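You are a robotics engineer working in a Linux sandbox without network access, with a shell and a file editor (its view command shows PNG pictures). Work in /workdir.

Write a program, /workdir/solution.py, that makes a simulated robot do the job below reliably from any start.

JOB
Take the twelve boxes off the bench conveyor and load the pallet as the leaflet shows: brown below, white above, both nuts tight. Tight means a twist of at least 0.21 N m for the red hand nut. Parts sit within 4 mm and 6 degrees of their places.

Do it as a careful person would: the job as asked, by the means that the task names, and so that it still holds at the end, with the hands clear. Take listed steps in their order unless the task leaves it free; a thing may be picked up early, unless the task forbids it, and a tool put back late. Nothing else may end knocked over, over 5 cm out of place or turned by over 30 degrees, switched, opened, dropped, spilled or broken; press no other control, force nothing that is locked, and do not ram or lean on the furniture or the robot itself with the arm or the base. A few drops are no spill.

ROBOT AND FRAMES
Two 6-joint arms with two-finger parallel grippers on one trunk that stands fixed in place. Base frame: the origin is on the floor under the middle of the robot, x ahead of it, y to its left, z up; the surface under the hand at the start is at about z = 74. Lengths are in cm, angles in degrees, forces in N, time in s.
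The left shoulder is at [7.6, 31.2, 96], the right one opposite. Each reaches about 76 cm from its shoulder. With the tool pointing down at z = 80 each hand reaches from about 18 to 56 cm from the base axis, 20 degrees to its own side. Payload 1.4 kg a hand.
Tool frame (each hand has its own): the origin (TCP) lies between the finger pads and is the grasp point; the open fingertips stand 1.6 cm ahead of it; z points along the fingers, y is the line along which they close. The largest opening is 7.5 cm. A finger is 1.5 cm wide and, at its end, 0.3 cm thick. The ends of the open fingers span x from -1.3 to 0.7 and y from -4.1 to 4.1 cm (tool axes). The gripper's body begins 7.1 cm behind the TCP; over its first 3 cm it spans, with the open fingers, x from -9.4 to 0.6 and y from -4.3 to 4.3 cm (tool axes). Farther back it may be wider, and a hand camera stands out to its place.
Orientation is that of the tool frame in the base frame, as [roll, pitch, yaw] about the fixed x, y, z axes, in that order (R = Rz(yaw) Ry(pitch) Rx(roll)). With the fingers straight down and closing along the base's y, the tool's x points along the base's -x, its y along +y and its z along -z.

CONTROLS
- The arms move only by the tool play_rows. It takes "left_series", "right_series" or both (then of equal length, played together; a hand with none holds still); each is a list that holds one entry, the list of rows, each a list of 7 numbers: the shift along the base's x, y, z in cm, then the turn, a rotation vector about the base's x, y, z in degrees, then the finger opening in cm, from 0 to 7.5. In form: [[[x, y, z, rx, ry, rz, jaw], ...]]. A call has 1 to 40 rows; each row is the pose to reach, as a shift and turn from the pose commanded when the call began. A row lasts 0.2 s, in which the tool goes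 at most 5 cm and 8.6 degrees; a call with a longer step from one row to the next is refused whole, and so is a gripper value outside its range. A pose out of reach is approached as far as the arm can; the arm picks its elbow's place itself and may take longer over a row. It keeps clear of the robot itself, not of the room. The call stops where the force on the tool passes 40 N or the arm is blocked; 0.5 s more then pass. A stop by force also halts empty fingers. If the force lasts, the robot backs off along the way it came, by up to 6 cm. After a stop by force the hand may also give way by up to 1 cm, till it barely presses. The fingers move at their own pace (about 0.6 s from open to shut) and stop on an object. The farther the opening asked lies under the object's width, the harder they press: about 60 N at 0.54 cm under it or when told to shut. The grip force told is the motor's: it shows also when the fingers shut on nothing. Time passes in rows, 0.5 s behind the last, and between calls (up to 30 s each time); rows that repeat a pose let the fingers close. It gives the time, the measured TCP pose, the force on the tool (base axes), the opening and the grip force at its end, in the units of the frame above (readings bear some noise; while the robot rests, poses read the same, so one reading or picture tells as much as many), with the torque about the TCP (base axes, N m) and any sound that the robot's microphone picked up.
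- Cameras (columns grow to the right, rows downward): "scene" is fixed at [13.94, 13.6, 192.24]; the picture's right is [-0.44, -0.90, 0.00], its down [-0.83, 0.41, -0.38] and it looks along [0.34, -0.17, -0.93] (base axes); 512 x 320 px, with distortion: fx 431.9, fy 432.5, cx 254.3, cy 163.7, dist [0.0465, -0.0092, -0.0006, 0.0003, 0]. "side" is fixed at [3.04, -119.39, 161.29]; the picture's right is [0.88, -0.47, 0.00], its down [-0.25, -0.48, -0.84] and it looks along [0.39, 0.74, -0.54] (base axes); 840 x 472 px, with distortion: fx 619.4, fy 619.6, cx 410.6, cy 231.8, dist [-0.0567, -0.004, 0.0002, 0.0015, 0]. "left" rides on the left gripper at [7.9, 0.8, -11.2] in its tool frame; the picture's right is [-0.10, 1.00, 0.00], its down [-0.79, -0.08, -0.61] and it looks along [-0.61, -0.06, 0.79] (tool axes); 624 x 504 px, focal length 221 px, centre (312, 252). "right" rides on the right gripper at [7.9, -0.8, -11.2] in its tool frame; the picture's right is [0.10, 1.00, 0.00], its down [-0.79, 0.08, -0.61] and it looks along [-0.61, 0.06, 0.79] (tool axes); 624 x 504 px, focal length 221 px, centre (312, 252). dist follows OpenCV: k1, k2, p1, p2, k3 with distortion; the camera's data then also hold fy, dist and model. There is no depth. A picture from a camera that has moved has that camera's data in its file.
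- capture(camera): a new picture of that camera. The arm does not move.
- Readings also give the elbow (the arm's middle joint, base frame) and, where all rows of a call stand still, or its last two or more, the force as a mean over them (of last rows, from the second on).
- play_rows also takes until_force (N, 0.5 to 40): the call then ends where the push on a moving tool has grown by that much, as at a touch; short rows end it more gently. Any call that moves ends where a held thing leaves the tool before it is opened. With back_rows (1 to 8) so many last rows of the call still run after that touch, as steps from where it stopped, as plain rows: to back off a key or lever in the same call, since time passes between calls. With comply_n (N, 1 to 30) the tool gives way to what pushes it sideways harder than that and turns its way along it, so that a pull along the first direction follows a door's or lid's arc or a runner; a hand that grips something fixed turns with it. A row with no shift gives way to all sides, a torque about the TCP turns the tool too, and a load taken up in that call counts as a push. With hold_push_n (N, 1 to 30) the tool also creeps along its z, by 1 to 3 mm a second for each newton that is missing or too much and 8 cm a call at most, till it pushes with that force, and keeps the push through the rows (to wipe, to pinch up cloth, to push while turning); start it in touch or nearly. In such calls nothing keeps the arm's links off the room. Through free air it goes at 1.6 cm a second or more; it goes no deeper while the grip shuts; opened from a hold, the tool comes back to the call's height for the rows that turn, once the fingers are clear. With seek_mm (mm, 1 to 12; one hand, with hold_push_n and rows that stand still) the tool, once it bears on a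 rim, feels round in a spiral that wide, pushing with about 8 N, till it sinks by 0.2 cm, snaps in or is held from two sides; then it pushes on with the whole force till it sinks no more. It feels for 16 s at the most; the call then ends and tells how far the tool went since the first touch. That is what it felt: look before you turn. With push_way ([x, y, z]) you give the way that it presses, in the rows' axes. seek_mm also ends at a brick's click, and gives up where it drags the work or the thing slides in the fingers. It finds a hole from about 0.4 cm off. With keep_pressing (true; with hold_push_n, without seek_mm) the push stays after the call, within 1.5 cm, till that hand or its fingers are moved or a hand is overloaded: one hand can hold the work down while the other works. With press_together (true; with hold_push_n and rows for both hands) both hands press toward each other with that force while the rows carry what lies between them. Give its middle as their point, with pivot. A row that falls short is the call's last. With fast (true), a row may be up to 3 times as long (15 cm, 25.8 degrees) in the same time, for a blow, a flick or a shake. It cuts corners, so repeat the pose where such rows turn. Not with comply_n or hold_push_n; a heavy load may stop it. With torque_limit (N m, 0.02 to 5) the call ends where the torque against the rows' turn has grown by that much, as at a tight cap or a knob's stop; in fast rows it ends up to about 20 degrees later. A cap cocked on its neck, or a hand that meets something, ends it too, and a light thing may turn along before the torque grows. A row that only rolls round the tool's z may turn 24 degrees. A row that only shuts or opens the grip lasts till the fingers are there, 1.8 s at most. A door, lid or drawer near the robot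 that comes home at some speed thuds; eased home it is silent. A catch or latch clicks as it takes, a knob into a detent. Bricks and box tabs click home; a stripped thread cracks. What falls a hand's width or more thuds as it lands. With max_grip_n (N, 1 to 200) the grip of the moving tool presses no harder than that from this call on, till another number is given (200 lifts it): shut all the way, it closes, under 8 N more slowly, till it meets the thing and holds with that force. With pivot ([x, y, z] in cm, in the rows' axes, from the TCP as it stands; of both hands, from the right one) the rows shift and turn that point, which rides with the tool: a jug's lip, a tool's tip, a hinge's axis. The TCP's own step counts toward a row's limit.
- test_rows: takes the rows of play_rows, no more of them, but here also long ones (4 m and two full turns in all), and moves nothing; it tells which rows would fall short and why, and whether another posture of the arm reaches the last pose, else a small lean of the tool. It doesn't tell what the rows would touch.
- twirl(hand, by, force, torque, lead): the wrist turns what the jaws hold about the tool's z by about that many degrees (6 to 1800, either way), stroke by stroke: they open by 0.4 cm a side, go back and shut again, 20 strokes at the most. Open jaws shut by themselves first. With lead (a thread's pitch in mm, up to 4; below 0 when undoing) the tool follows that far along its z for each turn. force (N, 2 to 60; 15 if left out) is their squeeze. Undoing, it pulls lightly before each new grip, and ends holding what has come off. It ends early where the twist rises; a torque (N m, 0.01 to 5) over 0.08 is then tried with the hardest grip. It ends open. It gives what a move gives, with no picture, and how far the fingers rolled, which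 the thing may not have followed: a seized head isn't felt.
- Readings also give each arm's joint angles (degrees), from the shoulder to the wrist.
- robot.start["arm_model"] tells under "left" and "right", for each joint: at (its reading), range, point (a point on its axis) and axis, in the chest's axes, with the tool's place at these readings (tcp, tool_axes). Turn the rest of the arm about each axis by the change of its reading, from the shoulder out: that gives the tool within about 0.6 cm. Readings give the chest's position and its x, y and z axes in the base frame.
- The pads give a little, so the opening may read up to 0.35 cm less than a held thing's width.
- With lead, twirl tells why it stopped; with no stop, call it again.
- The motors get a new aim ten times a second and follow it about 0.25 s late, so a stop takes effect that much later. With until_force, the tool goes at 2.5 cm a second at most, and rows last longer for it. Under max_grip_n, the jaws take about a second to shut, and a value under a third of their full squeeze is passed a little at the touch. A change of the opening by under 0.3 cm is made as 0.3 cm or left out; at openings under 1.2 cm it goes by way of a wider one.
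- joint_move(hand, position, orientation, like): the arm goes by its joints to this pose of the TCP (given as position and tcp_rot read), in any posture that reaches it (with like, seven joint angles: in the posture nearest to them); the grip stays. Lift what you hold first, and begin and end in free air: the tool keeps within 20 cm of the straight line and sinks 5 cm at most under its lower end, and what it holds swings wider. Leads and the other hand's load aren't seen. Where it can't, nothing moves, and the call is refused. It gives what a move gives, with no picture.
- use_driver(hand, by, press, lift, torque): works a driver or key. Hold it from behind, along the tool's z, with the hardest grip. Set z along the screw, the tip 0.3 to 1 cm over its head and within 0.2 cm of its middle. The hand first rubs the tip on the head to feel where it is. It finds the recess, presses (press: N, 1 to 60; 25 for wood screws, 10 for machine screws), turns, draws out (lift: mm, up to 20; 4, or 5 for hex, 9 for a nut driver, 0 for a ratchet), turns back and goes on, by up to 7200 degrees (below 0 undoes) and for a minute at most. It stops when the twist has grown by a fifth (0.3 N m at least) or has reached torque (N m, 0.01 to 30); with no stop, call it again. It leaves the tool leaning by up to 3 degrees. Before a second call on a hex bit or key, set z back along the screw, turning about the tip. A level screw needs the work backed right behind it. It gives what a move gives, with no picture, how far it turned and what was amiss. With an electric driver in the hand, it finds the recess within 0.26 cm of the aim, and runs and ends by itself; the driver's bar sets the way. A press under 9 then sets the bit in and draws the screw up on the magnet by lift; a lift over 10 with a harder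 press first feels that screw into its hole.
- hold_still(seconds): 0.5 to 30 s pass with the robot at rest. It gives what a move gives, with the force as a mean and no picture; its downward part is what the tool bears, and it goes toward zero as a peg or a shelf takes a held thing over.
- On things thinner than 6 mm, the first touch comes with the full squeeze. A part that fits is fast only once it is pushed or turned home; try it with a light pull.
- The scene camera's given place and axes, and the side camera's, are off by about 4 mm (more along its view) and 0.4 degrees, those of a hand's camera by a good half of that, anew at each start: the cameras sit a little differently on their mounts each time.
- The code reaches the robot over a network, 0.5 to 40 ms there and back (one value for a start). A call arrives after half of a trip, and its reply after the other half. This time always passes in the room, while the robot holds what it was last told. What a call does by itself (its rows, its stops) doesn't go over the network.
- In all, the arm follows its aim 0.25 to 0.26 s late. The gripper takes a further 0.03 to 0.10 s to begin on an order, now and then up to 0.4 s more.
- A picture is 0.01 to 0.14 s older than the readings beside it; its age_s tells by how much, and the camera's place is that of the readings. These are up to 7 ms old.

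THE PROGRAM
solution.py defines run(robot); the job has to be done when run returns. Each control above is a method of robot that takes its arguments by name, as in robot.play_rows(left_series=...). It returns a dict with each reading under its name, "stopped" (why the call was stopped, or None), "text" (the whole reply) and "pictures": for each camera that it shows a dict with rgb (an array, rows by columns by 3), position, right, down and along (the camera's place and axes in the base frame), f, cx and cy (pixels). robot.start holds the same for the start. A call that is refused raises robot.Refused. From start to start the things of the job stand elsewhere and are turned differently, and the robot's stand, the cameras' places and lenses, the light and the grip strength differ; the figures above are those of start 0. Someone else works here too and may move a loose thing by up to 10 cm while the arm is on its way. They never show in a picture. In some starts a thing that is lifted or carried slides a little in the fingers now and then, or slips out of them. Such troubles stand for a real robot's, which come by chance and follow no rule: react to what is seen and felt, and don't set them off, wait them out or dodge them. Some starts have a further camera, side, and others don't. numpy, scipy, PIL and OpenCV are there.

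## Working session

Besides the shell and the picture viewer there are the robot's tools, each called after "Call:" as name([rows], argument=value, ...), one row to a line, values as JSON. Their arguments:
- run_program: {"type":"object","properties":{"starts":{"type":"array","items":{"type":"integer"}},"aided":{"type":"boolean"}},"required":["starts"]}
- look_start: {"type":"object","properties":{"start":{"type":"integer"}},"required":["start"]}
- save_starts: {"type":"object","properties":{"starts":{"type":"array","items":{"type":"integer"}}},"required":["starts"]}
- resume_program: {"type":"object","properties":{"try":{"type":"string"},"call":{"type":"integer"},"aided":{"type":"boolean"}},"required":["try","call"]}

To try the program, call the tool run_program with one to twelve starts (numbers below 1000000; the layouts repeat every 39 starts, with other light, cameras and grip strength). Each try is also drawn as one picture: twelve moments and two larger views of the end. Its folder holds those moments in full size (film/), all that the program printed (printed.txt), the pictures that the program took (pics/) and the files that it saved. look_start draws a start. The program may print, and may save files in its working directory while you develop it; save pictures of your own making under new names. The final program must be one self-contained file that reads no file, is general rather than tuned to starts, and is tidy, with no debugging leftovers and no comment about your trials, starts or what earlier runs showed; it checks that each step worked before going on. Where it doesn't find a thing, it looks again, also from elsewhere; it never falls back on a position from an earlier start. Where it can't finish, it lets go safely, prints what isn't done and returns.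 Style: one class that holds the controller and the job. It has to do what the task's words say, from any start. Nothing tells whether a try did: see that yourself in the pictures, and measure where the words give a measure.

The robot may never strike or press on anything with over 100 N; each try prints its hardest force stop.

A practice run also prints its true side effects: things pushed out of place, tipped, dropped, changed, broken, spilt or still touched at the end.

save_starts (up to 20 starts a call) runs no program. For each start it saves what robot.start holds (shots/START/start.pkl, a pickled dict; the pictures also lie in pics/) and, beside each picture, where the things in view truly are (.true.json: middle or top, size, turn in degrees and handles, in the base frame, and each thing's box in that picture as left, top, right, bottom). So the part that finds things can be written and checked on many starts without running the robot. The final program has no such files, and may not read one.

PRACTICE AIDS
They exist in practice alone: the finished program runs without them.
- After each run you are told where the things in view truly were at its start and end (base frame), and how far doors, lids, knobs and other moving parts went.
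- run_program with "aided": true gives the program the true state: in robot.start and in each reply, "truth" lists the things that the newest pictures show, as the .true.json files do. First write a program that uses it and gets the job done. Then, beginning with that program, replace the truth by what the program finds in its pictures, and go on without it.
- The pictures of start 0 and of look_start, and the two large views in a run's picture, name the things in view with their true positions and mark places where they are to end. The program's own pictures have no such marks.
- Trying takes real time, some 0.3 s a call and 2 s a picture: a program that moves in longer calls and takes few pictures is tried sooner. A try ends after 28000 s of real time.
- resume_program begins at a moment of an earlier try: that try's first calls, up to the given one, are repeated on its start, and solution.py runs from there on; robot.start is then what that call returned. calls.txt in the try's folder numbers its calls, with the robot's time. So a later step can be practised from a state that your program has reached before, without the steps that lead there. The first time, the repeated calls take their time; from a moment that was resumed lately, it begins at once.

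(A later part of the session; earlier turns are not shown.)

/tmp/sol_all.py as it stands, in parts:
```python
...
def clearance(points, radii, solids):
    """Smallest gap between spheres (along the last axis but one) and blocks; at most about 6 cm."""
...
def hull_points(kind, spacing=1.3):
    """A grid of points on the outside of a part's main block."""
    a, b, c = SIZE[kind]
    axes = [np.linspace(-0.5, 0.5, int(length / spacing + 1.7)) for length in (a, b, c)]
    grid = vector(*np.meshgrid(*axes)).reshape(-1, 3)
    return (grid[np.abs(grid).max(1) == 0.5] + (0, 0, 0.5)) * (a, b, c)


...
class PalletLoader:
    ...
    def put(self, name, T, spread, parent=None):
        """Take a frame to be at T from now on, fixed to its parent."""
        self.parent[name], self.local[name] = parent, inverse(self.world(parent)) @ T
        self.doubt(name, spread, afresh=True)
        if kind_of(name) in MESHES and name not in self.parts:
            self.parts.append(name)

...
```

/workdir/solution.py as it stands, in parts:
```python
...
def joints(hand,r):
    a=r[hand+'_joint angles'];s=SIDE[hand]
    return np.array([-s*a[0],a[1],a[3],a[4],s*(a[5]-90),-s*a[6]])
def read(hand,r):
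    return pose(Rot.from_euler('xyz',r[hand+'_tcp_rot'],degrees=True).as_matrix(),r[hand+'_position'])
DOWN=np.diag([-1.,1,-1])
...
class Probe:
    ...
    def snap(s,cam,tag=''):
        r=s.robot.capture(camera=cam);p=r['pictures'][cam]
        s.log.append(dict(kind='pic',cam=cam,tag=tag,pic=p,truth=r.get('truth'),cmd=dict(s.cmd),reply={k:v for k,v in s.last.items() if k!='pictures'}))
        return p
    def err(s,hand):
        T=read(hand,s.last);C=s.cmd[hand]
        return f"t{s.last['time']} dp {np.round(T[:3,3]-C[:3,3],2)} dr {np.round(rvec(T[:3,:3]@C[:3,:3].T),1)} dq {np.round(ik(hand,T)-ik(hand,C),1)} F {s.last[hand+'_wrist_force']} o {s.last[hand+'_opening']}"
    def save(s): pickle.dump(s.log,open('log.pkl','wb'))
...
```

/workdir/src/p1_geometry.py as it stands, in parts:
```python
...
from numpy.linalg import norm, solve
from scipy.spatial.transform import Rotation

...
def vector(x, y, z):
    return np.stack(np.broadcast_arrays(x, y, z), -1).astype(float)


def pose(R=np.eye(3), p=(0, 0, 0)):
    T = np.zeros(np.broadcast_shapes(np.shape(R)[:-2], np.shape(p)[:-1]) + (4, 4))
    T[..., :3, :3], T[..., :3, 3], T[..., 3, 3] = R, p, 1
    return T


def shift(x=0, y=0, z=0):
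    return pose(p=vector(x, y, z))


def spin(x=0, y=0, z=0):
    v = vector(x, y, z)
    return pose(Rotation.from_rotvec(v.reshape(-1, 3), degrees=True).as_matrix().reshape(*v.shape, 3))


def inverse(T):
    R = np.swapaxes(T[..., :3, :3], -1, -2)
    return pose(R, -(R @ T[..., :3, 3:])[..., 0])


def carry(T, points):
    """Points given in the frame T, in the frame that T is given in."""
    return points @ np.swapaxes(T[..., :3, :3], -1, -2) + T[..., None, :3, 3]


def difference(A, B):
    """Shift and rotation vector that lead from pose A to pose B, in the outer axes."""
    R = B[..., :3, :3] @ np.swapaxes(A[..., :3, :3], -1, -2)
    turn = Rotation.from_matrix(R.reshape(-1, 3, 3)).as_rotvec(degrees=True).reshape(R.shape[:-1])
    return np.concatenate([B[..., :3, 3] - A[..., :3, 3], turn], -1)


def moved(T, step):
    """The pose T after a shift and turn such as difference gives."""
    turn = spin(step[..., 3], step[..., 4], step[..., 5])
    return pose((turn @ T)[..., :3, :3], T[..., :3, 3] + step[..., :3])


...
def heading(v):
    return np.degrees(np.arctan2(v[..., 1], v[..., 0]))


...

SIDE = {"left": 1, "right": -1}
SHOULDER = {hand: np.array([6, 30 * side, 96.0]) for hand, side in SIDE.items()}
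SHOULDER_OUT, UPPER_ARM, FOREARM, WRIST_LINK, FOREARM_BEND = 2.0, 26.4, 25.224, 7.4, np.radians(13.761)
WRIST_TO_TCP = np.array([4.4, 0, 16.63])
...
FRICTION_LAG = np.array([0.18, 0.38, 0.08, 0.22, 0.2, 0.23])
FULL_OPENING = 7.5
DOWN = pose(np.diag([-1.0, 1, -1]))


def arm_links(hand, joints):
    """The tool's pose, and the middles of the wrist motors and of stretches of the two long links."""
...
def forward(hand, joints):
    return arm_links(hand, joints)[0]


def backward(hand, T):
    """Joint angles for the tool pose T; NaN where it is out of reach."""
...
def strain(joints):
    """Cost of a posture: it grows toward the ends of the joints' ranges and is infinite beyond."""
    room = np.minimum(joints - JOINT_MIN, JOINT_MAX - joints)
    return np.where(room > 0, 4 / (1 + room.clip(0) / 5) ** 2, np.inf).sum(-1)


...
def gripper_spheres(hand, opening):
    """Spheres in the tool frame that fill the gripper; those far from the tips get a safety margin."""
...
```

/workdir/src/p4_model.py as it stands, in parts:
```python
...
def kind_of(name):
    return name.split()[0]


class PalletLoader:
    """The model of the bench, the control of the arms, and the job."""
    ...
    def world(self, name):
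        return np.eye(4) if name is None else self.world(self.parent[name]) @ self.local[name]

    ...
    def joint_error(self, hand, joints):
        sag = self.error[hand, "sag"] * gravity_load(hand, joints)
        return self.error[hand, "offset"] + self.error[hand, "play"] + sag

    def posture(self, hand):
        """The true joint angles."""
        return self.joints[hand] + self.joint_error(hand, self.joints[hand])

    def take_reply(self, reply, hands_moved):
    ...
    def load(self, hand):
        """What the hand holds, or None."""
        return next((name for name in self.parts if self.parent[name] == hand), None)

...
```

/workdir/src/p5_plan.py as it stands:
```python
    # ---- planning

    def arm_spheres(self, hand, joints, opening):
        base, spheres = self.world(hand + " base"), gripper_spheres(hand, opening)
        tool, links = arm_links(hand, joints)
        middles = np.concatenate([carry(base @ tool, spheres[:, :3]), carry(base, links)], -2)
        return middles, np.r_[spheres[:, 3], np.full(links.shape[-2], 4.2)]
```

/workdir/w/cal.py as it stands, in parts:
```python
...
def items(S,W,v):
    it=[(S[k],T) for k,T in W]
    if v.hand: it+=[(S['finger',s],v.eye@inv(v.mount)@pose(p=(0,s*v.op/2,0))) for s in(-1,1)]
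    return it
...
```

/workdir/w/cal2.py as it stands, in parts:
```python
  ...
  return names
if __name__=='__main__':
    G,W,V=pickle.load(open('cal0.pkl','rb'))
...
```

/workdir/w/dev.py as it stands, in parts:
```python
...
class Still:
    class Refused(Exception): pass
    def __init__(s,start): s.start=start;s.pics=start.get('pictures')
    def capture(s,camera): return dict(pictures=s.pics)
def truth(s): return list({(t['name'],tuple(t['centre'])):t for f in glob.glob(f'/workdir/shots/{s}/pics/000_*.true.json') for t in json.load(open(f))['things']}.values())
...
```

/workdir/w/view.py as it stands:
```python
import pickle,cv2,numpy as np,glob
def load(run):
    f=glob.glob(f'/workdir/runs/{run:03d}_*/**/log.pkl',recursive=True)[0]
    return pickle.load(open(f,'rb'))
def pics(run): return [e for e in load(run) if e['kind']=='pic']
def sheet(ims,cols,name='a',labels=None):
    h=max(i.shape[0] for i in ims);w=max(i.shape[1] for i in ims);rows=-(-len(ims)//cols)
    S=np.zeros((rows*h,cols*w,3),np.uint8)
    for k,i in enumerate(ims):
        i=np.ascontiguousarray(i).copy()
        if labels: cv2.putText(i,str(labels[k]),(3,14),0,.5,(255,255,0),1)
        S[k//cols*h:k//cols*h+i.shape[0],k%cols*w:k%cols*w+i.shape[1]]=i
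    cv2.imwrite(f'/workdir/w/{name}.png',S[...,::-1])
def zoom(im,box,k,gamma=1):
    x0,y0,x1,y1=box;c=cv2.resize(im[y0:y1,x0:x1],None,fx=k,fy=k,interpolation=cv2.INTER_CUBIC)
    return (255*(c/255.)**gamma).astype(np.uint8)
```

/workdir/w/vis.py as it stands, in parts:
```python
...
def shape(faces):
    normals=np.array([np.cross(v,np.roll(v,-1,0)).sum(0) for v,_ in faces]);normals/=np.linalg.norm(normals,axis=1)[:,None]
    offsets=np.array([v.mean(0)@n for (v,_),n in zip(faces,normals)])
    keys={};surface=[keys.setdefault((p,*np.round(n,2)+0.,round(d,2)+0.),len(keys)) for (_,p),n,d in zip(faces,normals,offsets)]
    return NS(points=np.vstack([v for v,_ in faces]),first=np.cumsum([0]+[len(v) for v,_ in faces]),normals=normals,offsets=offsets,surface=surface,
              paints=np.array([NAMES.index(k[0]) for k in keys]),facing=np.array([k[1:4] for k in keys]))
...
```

View /workdir/w/a.png

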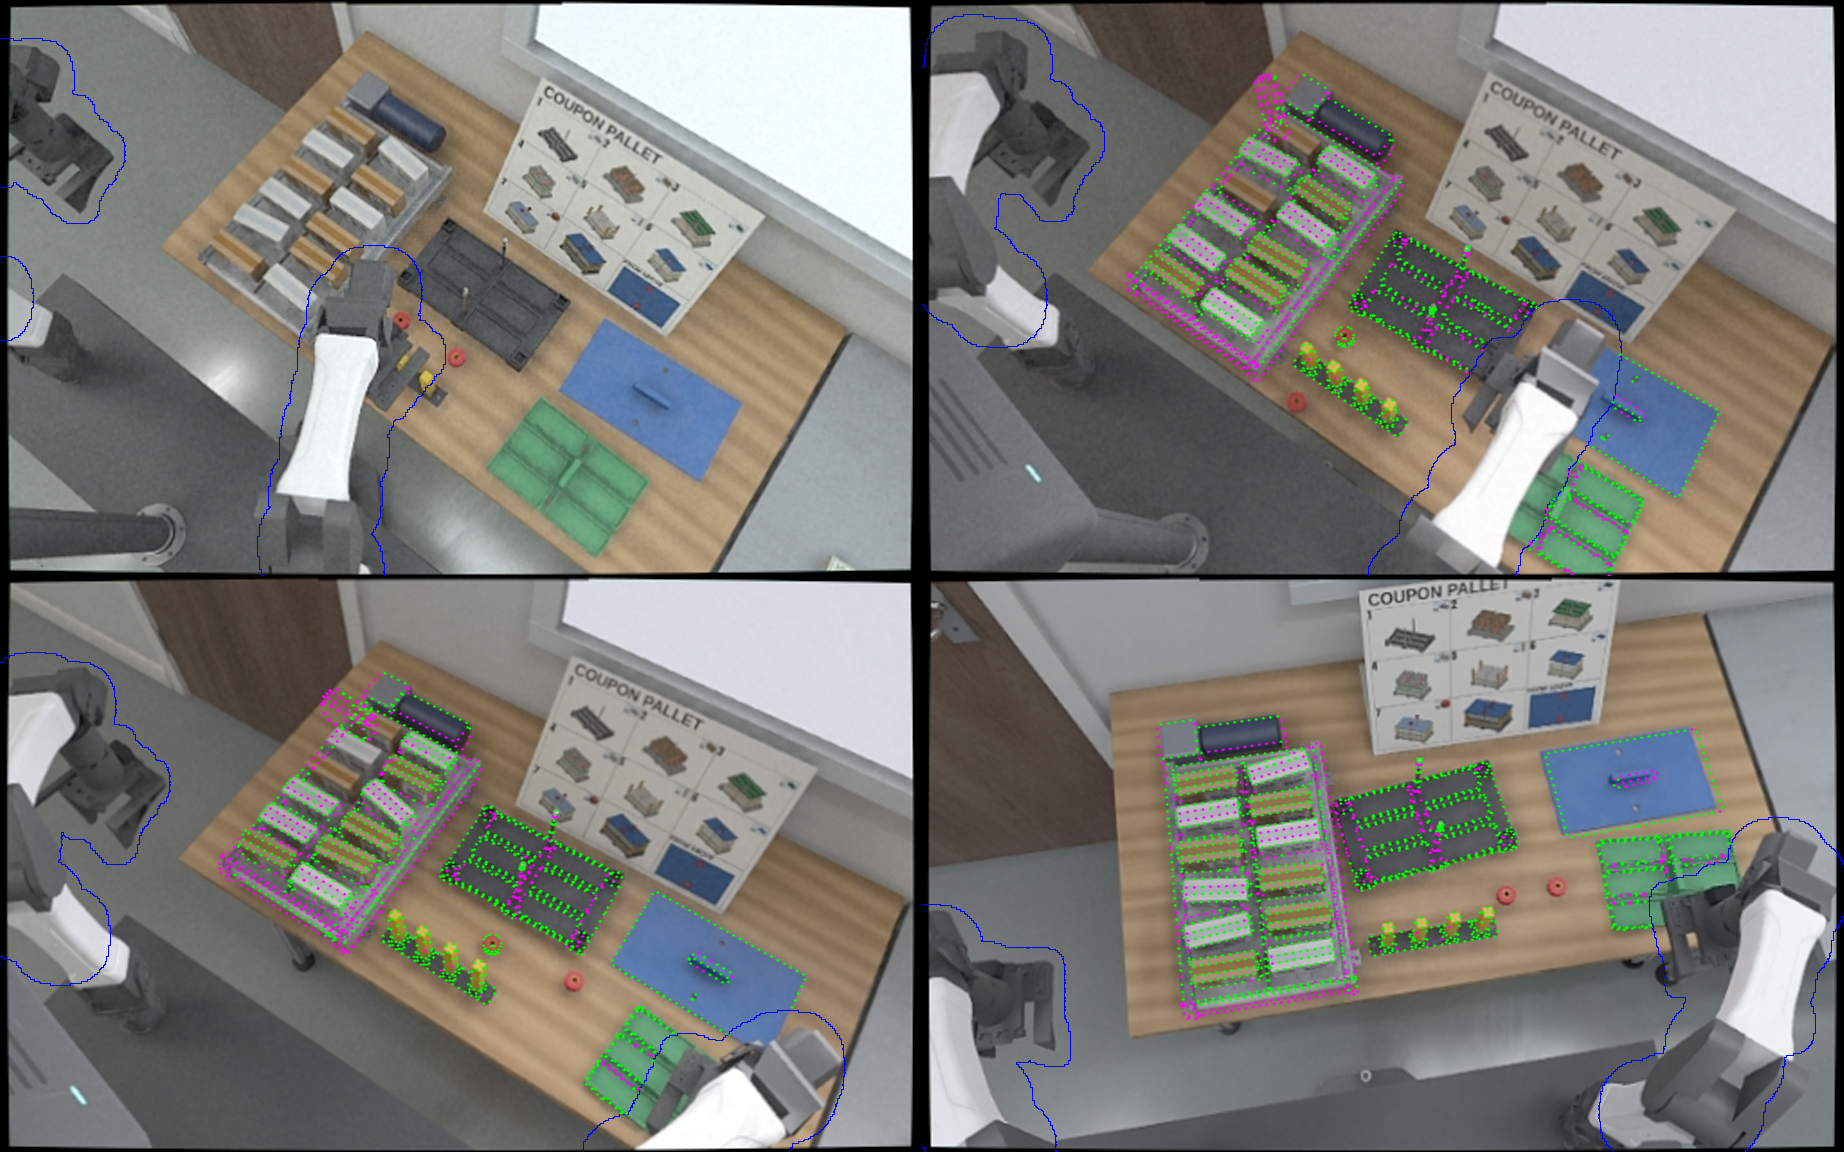

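```bash
cd /workdir/src && sed -i 's|^from scipy.spatial.transform import Rotation|from scipy.sparse.csgraph import dijkstra\nfrom scipy.spatial.transform import Rotation|' p1_geometry.py && cat > p5_move.py <<'E'
    # ---- moving

    def reach_for(self, hand, tools):
        """True joint angles for true tool poses, and the strain of those postures."""
        joints = backward(hand, inverse(self.world(hand + " base")) @ tools)
        return joints, np.maximum(strain(joints), strain(joints - self.error[hand, "offset"]))

    def tool_at(self, hand, joints):
        return self.world(hand + " base") @ forward(hand, joints)

    def arm_spheres(self, hand, joints, opening):
        base, spheres = self.world(hand + " base"), gripper_spheres(hand, opening)
        tool, links = arm_links(hand, joints)
        middles = np.concatenate([carry(base @ tool, spheres[:, :3]), carry(base, links)], -2)
        return middles, np.r_[spheres[:, 3], np.full(links.shape[-2], 4.2)]

    def gaps(self, hand, joints, opening, solids):
        """Clearance of the arm, and of what it holds, in each posture."""
        gaps, name = clearance(*self.arm_spheres(hand, joints, opening), solids), self.load(hand)
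        if name:
            hull = carry(self.tool_at(hand, joints) @ self.local[name], hull_points(kind_of(name)))
            gaps = np.minimum(gaps, clearance(hull, 0, solids))
        return gaps

    def route(self, hand, goal, opening):
        """Postures on a short and roomy way to a tool pose, and the clearance at each."""
        def length(a, b):
            return norm((a - b) * (0.9, 0.8, 0.6, 0.4, 0.3, 0.22), axis=-1)

        def toll(gap):
            return 1 + 60 * np.exp(-gap.clip(-2) / 0.7)

        solids = self.solids(without=[hand])
        end, effort = self.reach_for(hand, goal)
        if np.isinf(effort):
            raise RuntimeError(f"a pose is out of the {hand} arm's reach")
        ends = np.array([self.posture(hand), end])
        for count in (40, 200):
            # Waypoints: above each end, and with the arm raised somewhere between them.
            rise = self.random.uniform(1.3, 4.2, (count, 1, 1)) ** 2
            away = rise * self.random.normal((0, 0, 1), (0.3, 0.3, 0), (count, 2, 3))
            away[:3] = vector(0, 0, [[3], [7], [12]])
            above, _ = self.reach_for(hand, pose(p=away) @ self.tool_at(hand, ends))
            between = ends[0] + self.random.uniform(-0.2, 1.2, (count, 1)).clip(0, 1) * (ends[1] - ends[0])
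            between += self.random.uniform((-6, -40, -20, -20, -8, -8), (6, 0, 25, 10, 8, 8), (count, 6))
            nodes = np.vstack([above.reshape(-1, 6), between])
            nodes = np.vstack([ends, nodes[np.isfinite(strain(nodes - self.error[hand, "offset"]))]])
            room = self.gaps(hand, nodes, opening, solids)
            tolls, stretches = toll(room), {}
            cost = length(nodes[:, None], nodes) * (1.2 + (tolls[:, None] + tolls) / 6) + tolls[:, None] + tolls
            cost[0, 1] = 1e-3
            while True:    # stretches are only examined once they lie on the cheapest way
                previous, way = dijkstra(cost, indices=0, return_predecessors=True)[1], [1]
                while way[0]:
                    way.insert(0, previous[way[0]])
                legs = list(zip(way, way[1:]))
                if all(leg in stretches for leg in legs):
                    break
                for a, b in set(legs) - set(stretches):
                    path = np.linspace(nodes[a], nodes[b], int(length(nodes[a], nodes[b]) / 1.3) + 3)
                    stretches[a, b] = np.c_[path, self.gaps(hand, path, opening, solids)][1:]
                    cost[a, b] = 4 + length(nodes[a], nodes[b]) * toll(stretches[a, b][:, 6]).mean()
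            path = np.vstack([np.r_[ends[0], room[0]]] + [stretches[leg] for leg in legs])
            if path[:, 6].min() > min(room[0], room[1], 0.8) - 0.3:
                return path[:, :6], path[:, 6]
        raise RuntimeError(f"the {hand} arm has no clear way")

    def play(self, hand, postures, jaw=None, hold=0, **options):
        """Take the arm through true postures, a row each, allowing for joint errors and friction."""
        if jaw is not None:
            self.jaw[hand] = min(jaw, FULL_OPENING)
        postures = np.reshape(postures, (-1, 6))
        lead = FRICTION_LAG * np.tanh(np.diff(postures, axis=0, prepend=[self.posture(hand)]) / 0.2)
        rows = [self.command[hand]]
        for aim in forward(hand, postures - self.joint_error(hand, postures) + self.trim[hand] + lead):
            step = difference(rows[-1], aim)
            count = int(max(norm(step[:3]) / 4.9, norm(step[3:]) / 8.4)) + 1
            rows += list(moved(rows[-1], np.linspace(0, step, count + 1)[1:]))
        rows = np.array(rows[1:] + rows[-1:] * hold)
        for chunk in np.array_split(rows, (len(rows) + 39) // 40):
            series = np.c_[difference(self.command[hand], chunk), np.full(len(chunk), self.jaw[hand])]
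            reply = self.robot.play_rows(**{hand + "_series": [series.tolist()]}, **options)
            self.take_reply(reply, [hand])
            self.command[hand] = self.reading[hand] if reply["stopped"] else chunk[-1]
            if reply["stopped"]:
                raise RuntimeError(f"the {hand} arm was stopped: {reply['stopped']}")
        return reply

    def retrim(self, hand, wanted):
        """Learn from where the free arm has come to rest; small misses are mostly chance."""
        miss = (wanted - self.posture(hand)).clip(-3, 3)
        self.trim[hand] = (self.trim[hand] + miss * (0.3 + 0.6 * np.abs(miss).clip(0, 1))).clip(-5, 5)

    def travel(self, hand, goal, jaw=None):
        """Go to a tool pose round whatever is in the way; slowly where there is little room."""
        path, gaps = self.route(hand, goal, max(self.opening[hand], jaw or 0))
        tools = forward(hand, path)
        steps = difference(tools[:-1], tools[1:])
        steps = np.maximum(norm(steps[:, :3], axis=1), 0.56 * norm(steps[:, 3:], axis=1)) + 1e-6
        done = np.cumsum(steps) - steps / 2
        speed = np.minimum((1 + 0.8 * gaps[1:]).clip(1, 4.5), np.sqrt(0.5 + 2.5 * np.minimum(done, steps.sum() - done)))
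        clock = np.r_[0, np.cumsum(steps / speed)]
        ticks = np.linspace(0, clock[-1], int(clock[-1]) + 2)[1:]
        self.play(hand, np.column_stack([np.interp(ticks, clock, joint) for joint in path.T]), jaw, hold=1)
        self.retrim(hand, path[-1])

    def glide(self, hand, *goals, pace=1.0, free=True, **options):
        """Go through tool poses in straight lines, pace cm a row; free means that nothing is touched."""
        tools = [self.world(hand)]
        for goal in goals:
            step = difference(tools[-1], goal)
            count = int(max(norm(step[:3]), 0.2 * norm(step[3:])) / pace) + 1
            tools += list(moved(tools[-1], np.linspace(0, step, count + 1)[1:]))
        path, _ = self.reach_for(hand, np.array(tools[1:]))
        if np.isnan(path).any():
            raise RuntimeError(f"a pose is out of the {hand} arm's reach")
        self.play(hand, path, **options)
        if free:
            self.retrim(hand, path[-1])

    def settle(self, hand, goal, tolerance, pace=1.0):
        """Glide to a tool pose and correct until the hand is that close to it."""
        for _ in range(5):
            self.glide(hand, goal, pace=pace)
            if norm(difference(self.world(hand), goal)[:3] * (1, 1, 0.6)) < tolerance:
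                break

    def park(self, hand):
        """Put an arm beside the trunk. A move by joints makes its commanded pose known again."""
        rest = np.array([70 * SIDE[hand], -15, 100, 75, 0, 0])
        if np.abs(self.posture(hand) - rest).max() > 10:
            self.travel(hand, self.tool_at(hand, rest))
            angles = Rotation.from_matrix(self.command[hand][:3, :3]).as_euler("xyz", degrees=True)
            self.take_reply(self.robot.joint_move(hand=hand, position=self.command[hand][:3, 3].tolist(),
                                                  orientation=angles.tolist()), [hand])
            self.trim[hand] = np.zeros(6)

    def peer_at(self, hand, point, distance=27):
        """Bring a hand's camera over a point, from a side that the arm finds easy, and take a picture."""
        self.park(OTHER[hand])
        bearing = heading(point - SHOULDER[hand]) + self.random.uniform(-70, 70, 300)
        slant = self.random.uniform(10, 60, 300)
        eyes = pose(p=point) @ spin(z=bearing) @ spin(y=-slant) @ shift(z=distance)
        tools = eyes @ spin(y=CAMERA_SLANT) @ DOWN @ pose(p=-CAMERA_PLACE)
        joints, cost = self.reach_for(hand, tools)
        usable = np.flatnonzero(np.isfinite(cost))
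        if len(usable):
            usable = usable[self.gaps(hand, joints[usable], FULL_OPENING, self.solids(without=[hand])) > 4]
        if not len(usable):
            raise RuntimeError(f"the {hand} camera cannot be brought there")
        self.travel(hand, tools[usable[(cost + slant / 15)[usable].argmin()]], FULL_OPENING)
        return self.snap(hand)

E
rm p5_plan.py
python - <<'E'
s=open('p1_geometry.py').read()
s=s.replace('''SIDE = {"left": 1, "right": -1}
''','''SIDE = {"left": 1, "right": -1}
OTHER = {"left": "right", "right": "left"}
''').replace('''FULL_OPENING = 7.5
''','''FULL_OPENING = 7.5
CAMERA_PLACE, CAMERA_SLANT = np.array([7.9, 0, -11.2]), 48    # slant: from the fingers to mid-picture
''')
open('p1_geometry.py','w').write(s)
E
cat > devtail.py <<'E'


import pickle as _pk, time as _time, copy as _copy, traceback as _tb
np.set_printoptions(precision=2, suppress=True, linewidth=200)
LOG, TXT, NOW = [], [], dict(t=0, n=0, reply=None)
def say(*a): TXT.append(f"{NOW['t']:.0f} #{NOW['n']} " + ' '.join(str(np.round(x, 2)) if isinstance(x, (float, np.ndarray)) else str(x) for x in a))
_print = print
def print(*a): say('PRINT', *a); _print(f"{NOW['t']:.0f}s", *a)
class Spy:
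    def __init__(s, robot): s.r, s.start, s.Refused = robot, robot.start, robot.Refused; NOW['reply'] = robot.start; NOW['t'] = robot.start.get('time', 0)
    def __getattr__(s, name):
        def call(**kw):
            r = getattr(s.r, name)(**kw); NOW['n'] += 1
            if name == 'capture':
                st = {k: _copy.deepcopy(v) for k, v in vars(s.owner).items() if k != 'robot'}
                p = dict(r['pictures'][kw['camera']]); p['rgb'] = cv2.imencode('.png', p['rgb'][:340])[1]
                LOG.append(dict(kind='pic', cam=kw['camera'], pic=p, state=st, truth=r.get('truth'), t=NOW['t'], n=NOW['n']))
            else:
                NOW['t'], NOW['reply'] = r['time'], r
                LOG.append(dict(kind='move', name=name, kw=kw, reply={k: v for k, v in r.items() if k != 'pictures'}, t=NOW['t'], n=NOW['n']))
                extra = [l for l in r['text'].split('\n') if not l.startswith(('time', 'left_', 'right_', 'chest')) and 'joints allow' not in l]
                if extra: say('ROBOT', extra)
            return r
        return call
def dev_run(robot, job):
    spy = Spy(robot); L = spy.owner = PalletLoader(spy); t0 = _time.time()
    try: job(L)
    except Exception: print(_tb.format_exc()[-900:])
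    _print('wall', round(_time.time() - t0), 'cpu', round(_time.process_time()))
    open('log.txt', 'w').write('\n'.join(TXT) + '\n'); _pk.dump(LOG, open('log.pkl', 'wb'))
E
cat > build.sh <<'E'
#!/bin/sh
# build.sh [experiment.py]: dev build; build.sh final: clean build
cd /workdir/src
if [ "$1" = final ]; then cat p[0-9]*.py | grep -v '# DEV$' > ../solution.py; else cat p[0-9]*.py devtail.py ${1:-x_all.py} > ../solution.py; fi
python -c "import ast;ast.parse(open('/workdir/solution.py').read())" && wc -l ../solution.py
E
chmod +x build.sh
cat > x1.py <<'E'
def job(L):
    L.put('bench', shift(50, 0, 90), 0.1)
    for h in SIDE: L.park(h)
    L.parts.remove('bench'); L.snap('scene')
    po = max([t['centre'] for t in LOG[-1]['truth'] if 'post' in t['name']], key=lambda c: c[1]); x, y = po[0], po[1] - 7.8
    L.put('bench', shift(50, 0, 88), 0.1)
    for h, p in (('right', (x + 10, y - 5, 80)), ('right', (x + 10, y - 30, 80)), ('left', (x + 14, y + 27, 84)), ('left', (x + 10, y + 8, 82))):
        try: L.peer_at(h, np.array(p), 32)
        except RuntimeError as e: print(e)
def run(robot): dev_run(robot, job)
E
./build.sh x1.py
cat > ../w/mock.py <<'E'
from dev import *
class Mock:
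    class Refused(Exception): pass
    def __init__(s,start):
        s.start=start;s.T={h:pose(Rotation.from_euler('xyz',start[h+'_tcp_rot'],degrees=True).as_matrix(),start[h+'_position']) for h in SIDE};s.o={h:7.5 for h in SIDE};s.t=0;s.calls=0;s.width=lambda h:0
    def reply(s):
        r=dict(stopped=None,time=s.t,text='');s.calls+=1
        for h in SIDE: r|={h+'_position':s.T[h][:3,3],h+'_tcp_rot':Rotation.from_matrix(s.T[h][:3,:3]).as_euler('xyz',degrees=True),h+'_opening':s.o[h],h+'_torque':[0,0,0],h+'_wrist_force':[0,0,0],h+'_joint angles':[0]*7}
        return r
    def play_rows(s,**kw):
        for h in SIDE:
            if h+'_series' in kw:
                R=np.array(kw[h+'_series'][0]);P=np.concatenate([s.T[h][None],moved(s.T[h],R[:,:6])]);d=difference(P[:-1],P[1:])
                assert len(R)<=40 and norm(d[:,:3],axis=1).max()<=5 and norm(d[:,3:],axis=1).max()<=8.6
                s.T[h]=P[-1];s.o[h]=R[-1,6] or s.width(h);s.t+=.2*len(R)+.5
        return s.reply()
    def joint_move(s,**kw): s.t+=1;return s.reply()
    def capture(s,camera): return dict(pictures=s.start['pictures'],truth=s.truth)
if __name__=='__main__':
    g={};exec(open('/workdir/solution.py').read(),g);import os;os.chdir('/tmp')
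    for s in map(int,sys.argv[1:]):
        m=Mock(pickle.load(open(f'/workdir/shots/{s}/start.pkl','rb')));m.truth=truth(s);g['run'](m);print(s,m.t,m.calls)
E
cd ../w; python mock.py 0 1 2 3 19 36; python - <<'E'
import pickle,numpy as np
P=np.array([[pickle.load(open(f'../shots/{s}/start.pkl','rb'))[h+'_position'] for h in('left','right')] for s in range(39)]);print(P.min(0),P.max(0),np.linalg.norm(P[:,0]-P[:,1],axis=1).min())
E
```

```text
1010 ../solution.py
wall 0 cpu 1
0 30.500000000000004 10
24s the left camera cannot be brought there
wall 0 cpu 1
1 23.999999999999996 9
23s the left camera cannot be brought there
wall 0 cpu 1
2 22.8 9
wall 0 cpu 1
3 30.700000000000003 10
23s the left camera cannot be brought there
wall 0 cpu 1
19 22.6 9
29s the left camera cannot be brought there
wall 0 cpu 1
36 29.400000000000002 9
[[ 22.91   3.76  96.33]
 [ 23.67 -49.    96.52]] [[ 34.46  49.96 101.83]
 [ 36.11  -5.78 103.08]] 23.000934763613415
```

```bash
cd /workdir/src && wc -l p*.py
```

```text
  172 p1_geometry.py
  145 p2_parts.py
  218 p3_vision.py
  282 p4_model.py
  153 p5_move.py
  970 total
```

Call:
run_program(starts=[2,10,14,20,34,36,42,58], aided=true)

```text
start 2: the program ran to its end; ended at 0 s after 1 calls; force stops 0; side effects: none; picture: runs/010_start2/film.png
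truly, at the start (base frame, cm): transit pallet middle [59.5, -15.4, 81.8], turned -91.0 degrees; brown coupon box middle [37.3, 22.9, 81.7], turned -90.0 degrees; white coupon box middle [44.1, 23.0, 81.7], turned -82.0 degrees; white coupon box middle [50.4, 22.7, 81.7], turned -90.0 degrees; brown coupon box middle [56.4, 22.7, 81.7], turned -89.0 degrees; white coupon box middle [62.9, 23.1, 81.7], turned -89.0 degrees; brown coupon box middle [69.3, 22.8, 81.7], turned -91.0 degrees; white coupon box middle [37.9, 10.6, 81.7], turned -93.0 degrees; brown coupon box middle [44.7, 10.4, 81.7], turned -89.0 degrees; brown coupon box middle [50.1, 11.2, 81.7], turned -91.0 degrees; white coupon box middle [56.5, 11.0, 81.7], turned -90.0 degrees; brown coupon box middle [62.4, 10.8, 81.7], turned -91.0 degrees; white coupon box middle [69.6, 10.5, 81.7], turned -98.0 degrees; layer plate middle [41.4, -46.3, 75.8], turned -92.0 degrees; corner post middle [39.0, -2.7, 80.2], turned -90.0 degrees; corner post middle [39.0, -7.9, 80.2], turned -90.0 degrees
truly, at the end (base frame, cm): transit pallet middle [59.5, -15.4, 81.8], turned -91.0 degrees; brown coupon box middle [37.3, 22.9, 81.7], turned -90.0 degrees; white coupon box middle [44.1, 23.0, 81.7], turned -82.0 degrees; white coupon box middle [50.4, 22.7, 81.7], turned -90.0 degrees; brown coupon box middle [56.4, 22.7, 81.7], turned -89.0 degrees; white coupon box middle [62.9, 23.1, 81.7], turned -89.0 degrees; brown coupon box middle [69.3, 22.8, 81.7], turned -91.0 degrees; white coupon box middle [37.9, 10.6, 81.7], turned -93.0 degrees; brown coupon box middle [44.7, 10.4, 81.7], turned -89.0 degrees; brown coupon box middle [50.1, 11.2, 81.7], turned -91.0 degrees; white coupon box middle [56.5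, 11.0, 81.7], turned -90.0 degrees; brown coupon box middle [62.4, 10.8, 81.7], turned -91.0 degrees; white coupon box middle [69.6, 10.5, 81.7], turned -98.0 degrees; layer plate middle [41.4, -46.3, 75.8], turned -92.0 degrees; corner post middle [39.0, -2.7, 80.2], turned -90.0 degrees; corner post middle [39.0, -7.9, 80.2], turned -90.0 degrees
0s n job
    for h in SIDE: L.park(h)
                   ~~~~~~^^^
  File "solution.py", line 949, in park
    self.travel(hand, self.tool_at(hand, rest))
    ~~~~~~~~~~~^^^^^^^^^^^^^^^^^^^^^^^^^^^^^^^^
  File "solution.py", line 921, in travel
    self.play(hand, np.column_stack([np.interp(ticks, clock, joint) for joint in path.T]), jaw, hold=1)
    ~~~~~~~~~^^^^^^^^^^^^^^^^^^^^^^^^^^^^^^^^^^^^^^^^^^^^^^^^^^^^^^^^^^^^^^^^^^^^^^^^^^^^^^^^^^^^^^^^^^
  File "solution.py", line 899, in play
    reply = self.robot.play_rows(**{hand + "_series": [series.tolist()]}, **options)
  File "solution.py", line 983, in call
    r = getattr(s.r, name)(**kw); NOW['n'] += 1
           ~~~~~~~~~~~~^^
Refused: 7.51 is not a number from 0 to 7.5

wall 0 cpu 0

start 10: the program ran to its end; ended at 0 s after 1 calls; force stops 0; side effects: none; picture: runs/010_start10/film.png
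truly, at the start (base frame, cm): transit pallet middle [53.6, -15.4, 81.8], turned -85.0 degrees; brown coupon box middle [33.0, 22.4, 81.7], turned -95.0 degrees; white coupon box middle [38.7, 23.0, 81.7], turned -89.0 degrees; white coupon box middle [45.4, 23.0, 81.7], turned -88.0 degrees; brown coupon box middle [52.1, 22.8, 81.7], turned -95.0 degrees; white coupon box middle [57.9, 23.1, 81.7], turned -89.0 degrees; brown coupon box middle [65.7, 23.0, 81.7], turned -90.0 degrees; white coupon box middle [31.7, 8.9, 81.9], turned 95.0 degrees; brown coupon box middle [38.7, 11.2, 81.7], turned -89.0 degrees; brown coupon box middle [44.2, 11.4, 81.7], turned -89.0 degrees; white coupon box middle [51.8, 9.7, 81.9], turned 83.0 degrees; brown coupon box middle [57.9, 11.2, 81.7], turned -90.0 degrees; white coupon box middle [65.6, 10.1, 81.7], turned -91.0 degrees; layer plate middle [36.8, -45.9, 75.8], turned -93.0 degrees; corner post middle [34.0, -2.7, 80.2], turned -90.0 degrees; corner post middle [34.0, -7.9, 80.2], turned -90.0 degrees
truly, at the end (base frame, cm): transit pallet middle [53.6, -15.4, 81.8], turned -85.0 degrees; brown coupon box middle [33.0, 22.4, 81.7], turned -95.0 degrees; white coupon box middle [38.7, 23.0, 81.7], turned -89.0 degrees; white coupon box middle [45.4, 23.0, 81.7], turned -88.0 degrees; brown coupon box middle [52.1, 22.8, 81.7], turned -95.0 degrees; white coupon box middle [57.9, 23.1, 81.7], turned -89.0 degrees; brown coupon box middle [65.7, 23.0, 81.7], turned -90.0 degrees; white coupon box middle [31.7, 8.9, 81.9], turned 95.0 degrees; brown coupon box middle [38.7, 11.2, 81.7], turned -89.0 degrees; brown coupon box middle [44.2, 11.4, 81.7], turned -89.0 degrees; white coupon box middle [51.8, 9.7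, 81.9], turned 83.0 degrees; brown coupon box middle [57.9, 11.2, 81.7], turned -90.0 degrees; white coupon box middle [65.6, 10.1, 81.7], turned -91.0 degrees; layer plate middle [36.8, -45.9, 75.8], turned -93.0 degrees; corner post middle [34.0, -2.7, 80.2], turned -90.0 degrees; corner post middle [34.0, -7.9, 80.2], turned -90.0 degrees
0s n job
    for h in SIDE: L.park(h)
                   ~~~~~~^^^
  File "solution.py", line 949, in park
    self.travel(hand, self.tool_at(hand, rest))
    ~~~~~~~~~~~^^^^^^^^^^^^^^^^^^^^^^^^^^^^^^^^
  File "solution.py", line 921, in travel
    self.play(hand, np.column_stack([np.interp(ticks, clock, joint) for joint in path.T]), jaw, hold=1)
    ~~~~~~~~~^^^^^^^^^^^^^^^^^^^^^^^^^^^^^^^^^^^^^^^^^^^^^^^^^^^^^^^^^^^^^^^^^^^^^^^^^^^^^^^^^^^^^^^^^^
  File "solution.py", line 899, in play
    reply = self.robot.play_rows(**{hand + "_series": [series.tolist()]}, **options)
  File "solution.py", line 983, in call
    r = getattr(s.r, name)(**kw); NOW['n'] += 1
           ~~~~~~~~~~~~^^
Refused: 7.52 is not a number from 0 to 7.5

wall 0 cpu 0

start 14: the program ran to its end; ended at 31 s after 15 calls; force stops 0; side effects: none; picture: runs/010_start14/film.png
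truly, at the start (base frame, cm): transit pallet middle [56.7, -9.7, 81.8], turned -91.0 degrees; brown coupon box middle [38.0, 28.0, 81.7], turned -89.0 degrees; white coupon box middle [43.7, 28.0, 81.7], turned -89.0 degrees; white coupon box middle [50.4, 29.4, 81.9], turned -86.0 degrees; brown coupon box middle [56.5, 28.2, 81.7], turned -91.0 degrees; white coupon box middle [62.9, 28.1, 81.7], turned -89.0 degrees; brown coupon box middle [69.1, 28.1, 81.7], turned -87.0 degrees; white coupon box middle [37.7, 16.3, 81.7], turned -86.0 degrees; brown coupon box middle [43.7, 16.2, 81.7], turned -89.0 degrees; brown coupon box middle [49.3, 15.5, 81.7], turned -91.0 degrees; white coupon box middle [57.1, 15.9, 81.7], turned -93.0 degrees; brown coupon box middle [63.1, 15.9, 81.7], turned -84.0 degrees; white coupon box middle [68.9, 15.6, 81.7], turned -90.0 degrees; layer plate middle [42.5, -39.8, 75.8], turned -89.0 degrees; corner post middle [39.0, 2.3, 80.2], turned -90.0 degrees; corner post middle [39.0, -2.9, 80.2], turned -90.0 degrees
truly, at the end (base frame, cm): transit pallet middle [56.7, -9.7, 81.8], turned -91.0 degrees; brown coupon box middle [38.0, 28.0, 81.7], turned -89.0 degrees; white coupon box middle [43.7, 28.0, 81.7], turned -89.0 degrees; white coupon box middle [50.4, 29.4, 81.9], turned -86.0 degrees; brown coupon box middle [56.5, 28.2, 81.7], turned -91.0 degrees; white coupon box middle [62.9, 28.1, 81.7], turned -89.0 degrees; brown coupon box middle [69.1, 28.1, 81.7], turned -87.0 degrees; white coupon box middle [37.7, 16.3, 81.7], turned -86.0 degrees; brown coupon box middle [43.7, 16.2, 81.7], turned -89.0 degrees; brown coupon box middle [49.3, 15.5, 81.7], turned -91.0 degrees; white coupon box middle [57.1,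 15.9, 81.7], turned -93.0 degrees; brown coupon box middle [63.1, 15.9, 81.7], turned -84.0 degrees; white coupon box middle [68.9, 15.6, 81.7], turned -90.0 degrees; layer plate middle [42.5, -39.8, 75.8], turned -89.0 degrees; corner post middle [39.0, 2.3, 80.2], turned -90.0 degrees; corner post middle [39.0, -2.9, 80.2], turned -90.0 degrees
wall 26 cpu 1

start 20: the program ran to its end; ended at 29 s after 15 calls; force stops 0; side effects: none; picture: runs/010_start20/film.png
truly, at the start (base frame, cm): transit pallet middle [44.7, -8.3, 81.8], turned -93.0 degrees; brown coupon box middle [22.3, 27.9, 81.7], turned -90.0 degrees; white coupon box middle [28.7, 28.0, 81.7], turned -89.0 degrees; white coupon box middle [35.0, 28.1, 81.7], turned -78.0 degrees; brown coupon box middle [41.5, 28.2, 81.7], turned -91.0 degrees; white coupon box middle [47.9, 28.1, 81.7], turned -89.0 degrees; brown coupon box middle [55.3, 28.5, 81.7], turned -94.0 degrees; white coupon box middle [22.3, 16.0, 81.7], turned -89.0 degrees; brown coupon box middle [29.0, 15.5, 81.7], turned -95.0 degrees; brown coupon box middle [35.1, 16.2, 81.7], turned -91.0 degrees; white coupon box middle [41.9, 15.5, 81.7], turned -93.0 degrees; brown coupon box middle [47.9, 16.2, 81.7], turned -90.0 degrees; white coupon box middle [53.4, 16.5, 81.7], turned -91.0 degrees; layer plate middle [25.5, -41.3, 75.8], turned 92.0 degrees; corner post middle [24.0, 2.3, 80.2], turned -90.0 degrees; corner post middle [24.0, -2.9, 80.2], turned -90.0 degrees
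truly, at the end (base frame, cm): transit pallet middle [44.7, -8.3, 81.8], turned -93.0 degrees; brown coupon box middle [22.3, 27.9, 81.7], turned -90.0 degrees; white coupon box middle [28.7, 28.0, 81.7], turned -89.0 degrees; white coupon box middle [35.0, 28.1, 81.7], turned -78.0 degrees; brown coupon box middle [41.5, 28.2, 81.7], turned -91.0 degrees; white coupon box middle [47.9, 28.1, 81.7], turned -89.0 degrees; brown coupon box middle [55.3, 28.5, 81.7], turned -94.0 degrees; white coupon box middle [22.3, 16.0, 81.7], turned -89.0 degrees; brown coupon box middle [29.0, 15.5, 81.7], turned -95.0 degrees; brown coupon box middle [35.1, 16.2, 81.7], turned -91.0 degrees; white coupon box middle [41.9, 15.5, 81.7], turned -93.0 degrees; brown coupon box middle [47.9, 16.2, 81.7], turned -90.0 degrees; white coupon box middle [53.4, 16.5, 81.7], turned -91.0 degrees; layer plate middle [25.5, -41.3, 75.8], turned 92.0 degrees; corner post middle [24.0, 2.3, 80.2], turned -90.0 degrees; corner post middle [24.0, -2.9, 80.2], turned -90.0 degrees
wall 26 cpu 1

start 34: the program ran to its end; ended at 28 s after 15 calls; force stops 0; side effects: none; picture: runs/010_start34/film.png
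truly, at the start (base frame, cm): transit pallet middle [55.1, -15.1, 81.8], turned -97.0 degrees; brown coupon box middle [32.5, 22.8, 81.7], turned -85.0 degrees; white coupon box middle [38.7, 23.0, 81.7], turned -89.0 degrees; white coupon box middle [45.1, 23.1, 81.7], turned -89.0 degrees; brown coupon box middle [50.9, 23.4, 81.7], turned -91.0 degrees; white coupon box middle [57.9, 23.1, 81.7], turned -89.0 degrees; brown coupon box middle [64.3, 22.8, 81.7], turned -91.0 degrees; white coupon box middle [32.3, 11.0, 81.7], turned -89.0 degrees; brown coupon box middle [37.9, 10.5, 81.7], turned -86.0 degrees; brown coupon box middle [45.4, 10.3, 81.7], turned -88.0 degrees; white coupon box middle [51.5, 11.0, 81.7], turned -90.0 degrees; brown coupon box middle [57.5, 10.5, 81.7], turned -86.0 degrees; white coupon box middle [64.3, 11.2, 81.7], turned -91.0 degrees; layer plate middle [35.1, -45.1, 75.8], turned -90.0 degrees; corner post middle [34.0, -2.7, 80.2], turned -90.0 degrees; corner post middle [34.0, -7.9, 80.2], turned -90.0 degrees
truly, at the end (base frame, cm): transit pallet middle [55.1, -15.1, 81.8], turned -97.0 degrees; brown coupon box middle [32.5, 22.8, 81.7], turned -85.0 degrees; white coupon box middle [38.7, 23.0, 81.7], turned -89.0 degrees; white coupon box middle [45.1, 23.1, 81.7], turned -89.0 degrees; brown coupon box middle [50.9, 23.4, 81.7], turned -91.0 degrees; white coupon box middle [57.9, 23.1, 81.7], turned -89.0 degrees; brown coupon box middle [64.3, 22.8, 81.7], turned -91.0 degrees; white coupon box middle [32.3, 11.0, 81.7], turned -89.0 degrees; brown coupon box middle [37.9, 10.5, 81.7], turned -86.0 degrees; brown coupon box middle [45.4, 10.3, 81.7], turned -88.0 degrees; white coupon box middle [51.5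, 11.0, 81.7], turned -90.0 degrees; brown coupon box middle [57.5, 10.5, 81.7], turned -86.0 degrees; white coupon box middle [64.3, 11.2, 81.7], turned -91.0 degrees; layer plate middle [35.1, -45.1, 75.8], turned -90.0 degrees; corner post middle [34.0, -2.7, 80.2], turned -90.0 degrees; corner post middle [34.0, -7.9, 80.2], turned -90.0 degrees
wall 24 cpu 1

start 36: the program ran to its end; ended at 29 s after 13 calls; force stops 0; side effects: none; picture: runs/010_start36/film.png
truly, at the start (base frame, cm): transit pallet middle [42.9, -23.5, 81.8], turned -81.0 degrees; brown coupon box middle [22.3, 12.9, 81.7], turned -90.0 degrees; white coupon box middle [28.7, 13.0, 81.7], turned -89.0 degrees; white coupon box middle [34.4, 13.4, 81.7], turned -91.0 degrees; brown coupon box middle [42.0, 13.7, 81.7], turned -91.0 degrees; white coupon box middle [47.9, 13.1, 81.7], turned -89.0 degrees; brown coupon box middle [54.4, 13.2, 81.7], turned -88.0 degrees; white coupon box middle [23.4, 1.2, 81.7], turned -90.0 degrees; brown coupon box middle [28.7, 1.2, 81.7], turned -89.0 degrees; brown coupon box middle [34.0, 1.3, 81.7], turned -90.0 degrees; white coupon box middle [41.1, 0.8, 81.7], turned -91.0 degrees; brown coupon box middle [46.8, 1.1, 81.7], turned -92.0 degrees; white coupon box middle [54.3, 0.9, 81.7], turned -90.0 degrees; layer plate middle [25.3, -52.8, 75.8], turned -91.0 degrees; corner post middle [24.0, -12.7, 80.2], turned -90.0 degrees; corner post middle [24.0, -17.9, 80.2], turned -90.0 degrees
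truly, at the end (base frame, cm): transit pallet middle [42.9, -23.5, 81.8], turned -81.0 degrees; brown coupon box middle [22.3, 12.9, 81.7], turned -90.0 degrees; white coupon box middle [28.7, 13.0, 81.7], turned -89.0 degrees; white coupon box middle [34.4, 13.4, 81.7], turned -91.0 degrees; brown coupon box middle [42.0, 13.7, 81.7], turned -91.0 degrees; white coupon box middle [47.9, 13.1, 81.7], turned -89.0 degrees; brown coupon box middle [54.4, 13.2, 81.7], turned -88.0 degrees; white coupon box middle [23.4, 1.2, 81.7], turned -90.0 degrees; brown coupon box middle [28.7, 1.2, 81.7], turned -89.0 degrees; brown coupon box middle [34.0, 1.3, 81.7], turned -90.0 degrees; white coupon box middle [41.1, 0.8, 81.7], turned -91.0 degrees; brown coupon box middle [46.8, 1.1, 81.7], turned -92.0 degrees; white coupon box middle [54.3, 0.9, 81.7], turned -90.0 degrees; layer plate middle [25.3, -52.8, 75.8], turned -91.0 degrees; corner post middle [24.0, -12.7, 80.2], turned -90.0 degrees; corner post middle [24.0, -17.9, 80.2], turned -90.0 degrees
29s the left camera cannot be brought there
wall 24 cpu 1

start 42: the program ran to its end; ended at 30 s after 15 calls; force stops 0; side effects: none; picture: runs/010_start42/film.png
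truly, at the start (base frame, cm): transit pallet middle [56.0, -7.8, 81.8], turned 112.0 degrees; brown coupon box middle [37.3, 27.9, 81.7], turned -90.0 degrees; white coupon box middle [43.7, 28.0, 81.7], turned -89.0 degrees; white coupon box middle [50.1, 28.1, 81.7], turned -89.0 degrees; brown coupon box middle [56.5, 28.2, 81.7], turned -91.0 degrees; white coupon box middle [61.8, 28.8, 81.7], turned -88.0 degrees; brown coupon box middle [69.9, 28.2, 81.7], turned -84.0 degrees; white coupon box middle [37.4, 15.6, 81.7], turned -91.0 degrees; brown coupon box middle [43.7, 16.2, 81.7], turned -89.0 degrees; brown coupon box middle [49.2, 16.6, 81.7], turned -89.0 degrees; white coupon box middle [57.6, 15.9, 81.7], turned -91.0 degrees; brown coupon box middle [62.9, 16.2, 81.7], turned -90.0 degrees; white coupon box middle [69.3, 16.3, 81.7], turned -95.0 degrees; layer plate middle [43.4, -42.9, 75.8], turned -92.0 degrees; corner post middle [39.0, 2.3, 80.2], turned -90.0 degrees; corner post middle [39.0, -2.9, 80.2], turned -90.0 degrees
truly, at the end (base frame, cm): transit pallet middle [56.0, -7.8, 81.8], turned 112.0 degrees; brown coupon box middle [37.3, 27.9, 81.7], turned -90.0 degrees; white coupon box middle [43.7, 28.0, 81.7], turned -89.0 degrees; white coupon box middle [50.1, 28.1, 81.7], turned -89.0 degrees; brown coupon box middle [56.5, 28.2, 81.7], turned -91.0 degrees; white coupon box middle [61.8, 28.8, 81.7], turned -88.0 degrees; brown coupon box middle [69.9, 28.2, 81.7], turned -84.0 degrees; white coupon box middle [37.4, 15.6, 81.7], turned -91.0 degrees; brown coupon box middle [43.7, 16.2, 81.7], turned -89.0 degrees; brown coupon box middle [49.2, 16.6, 81.7], turned -89.0 degrees; white coupon box middle [57.6,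 15.9, 81.7], turned -91.0 degrees; brown coupon box middle [62.9, 16.2, 81.7], turned -90.0 degrees; white coupon box middle [69.3, 16.3, 81.7], turned -95.0 degrees; layer plate middle [43.4, -42.9, 75.8], turned -92.0 degrees; corner post middle [39.0, 2.3, 80.2], turned -90.0 degrees; corner post middle [39.0, -2.9, 80.2], turned -90.0 degrees
wall 26 cpu 1

start 58: the program ran to its end; ended at 0 s after 1 calls; force stops 0; side effects: none; picture: runs/010_start58/film.png
truly, at the start (base frame, cm): transit pallet middle [61.2, -20.3, 81.8], turned -86.0 degrees; brown coupon box middle [37.3, 17.9, 81.7], turned -90.0 degrees; white coupon box middle [43.9, 18.5, 81.7], turned -86.0 degrees; white coupon box middle [50.1, 18.1, 81.7], turned -89.0 degrees; brown coupon box middle [55.3, 18.1, 81.7], turned -90.0 degrees; white coupon box middle [63.7, 18.8, 81.7], turned -92.0 degrees; brown coupon box middle [69.3, 17.8, 81.7], turned -91.0 degrees; white coupon box middle [37.3, 6.0, 81.7], turned -89.0 degrees; brown coupon box middle [42.7, 6.1, 81.7], turned -88.0 degrees; brown coupon box middle [50.7, 5.8, 81.7], turned -84.0 degrees; white coupon box middle [56.5, 5.9, 81.7], turned -90.0 degrees; brown coupon box middle [64.0, 5.4, 81.7], turned -90.0 degrees; white coupon box middle [69.8, 6.0, 81.7], turned -82.0 degrees; layer plate middle [43.3, -52.4, 75.8], turned -79.0 degrees; corner post middle [39.0, -7.7, 80.2], turned -90.0 degrees; corner post middle [39.0, -12.9, 80.2], turned -90.0 degrees
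truly, at the end (base frame, cm): transit pallet middle [61.2, -20.3, 81.8], turned -86.0 degrees; brown coupon box middle [37.3, 17.9, 81.7], turned -90.0 degrees; white coupon box middle [43.9, 18.5, 81.7], turned -86.0 degrees; white coupon box middle [50.1, 18.1, 81.7], turned -89.0 degrees; brown coupon box middle [55.3, 18.1, 81.7], turned -90.0 degrees; white coupon box middle [63.7, 18.8, 81.7], turned -92.0 degrees; brown coupon box middle [69.3, 17.8, 81.7], turned -91.0 degrees; white coupon box middle [37.3, 6.0, 81.7], turned -89.0 degrees; brown coupon box middle [42.7, 6.1, 81.7], turned -88.0 degrees; brown coupon box middle [50.7, 5.8, 81.7], turned -84.0 degrees; white coupon box middle [56.5, 5.9, 81.7], turned -90.0 degrees; brown coupon box middle [64.0, 5.4, 81.7], turned -90.0 degrees; white coupon box middle [69.8, 6.0, 81.7], turned -82.0 degrees; layer plate middle [43.3, -52.4, 75.8], turned -79.0 degrees; corner post middle [39.0, -7.7, 80.2], turned -90.0 degrees; corner post middle [39.0, -12.9, 80.2], turned -90.0 degrees
0s n job
    for h in SIDE: L.park(h)
                   ~~~~~~^^^
  File "solution.py", line 949, in park
    self.travel(hand, self.tool_at(hand, rest))
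    ~~~~~~~~~~~^^^^^^^^^^^^^^^^^^^^^^^^^^^^^^^^
  File "solution.py", line 921, in travel
    self.play(hand, np.column_stack([np.interp(ticks, clock, joint) for joint in path.T]), jaw, hold=1)
    ~~~~~~~~~^^^^^^^^^^^^^^^^^^^^^^^^^^^^^^^^^^^^^^^^^^^^^^^^^^^^^^^^^^^^^^^^^^^^^^^^^^^^^^^^^^^^^^^^^^
  File "solution.py", line 899, in play
    reply = self.robot.play_rows(**{hand + "_series": [series.tolist()]}, **options)
  File "solution.py", line 983, in call
    r = getattr(s.r, name)(**kw); NOW['n'] += 1
           ~~~~~~~~~~~~^^
Refused: 7.51 is not a number from 0 to 7.5

wall 0 cpu 0
```

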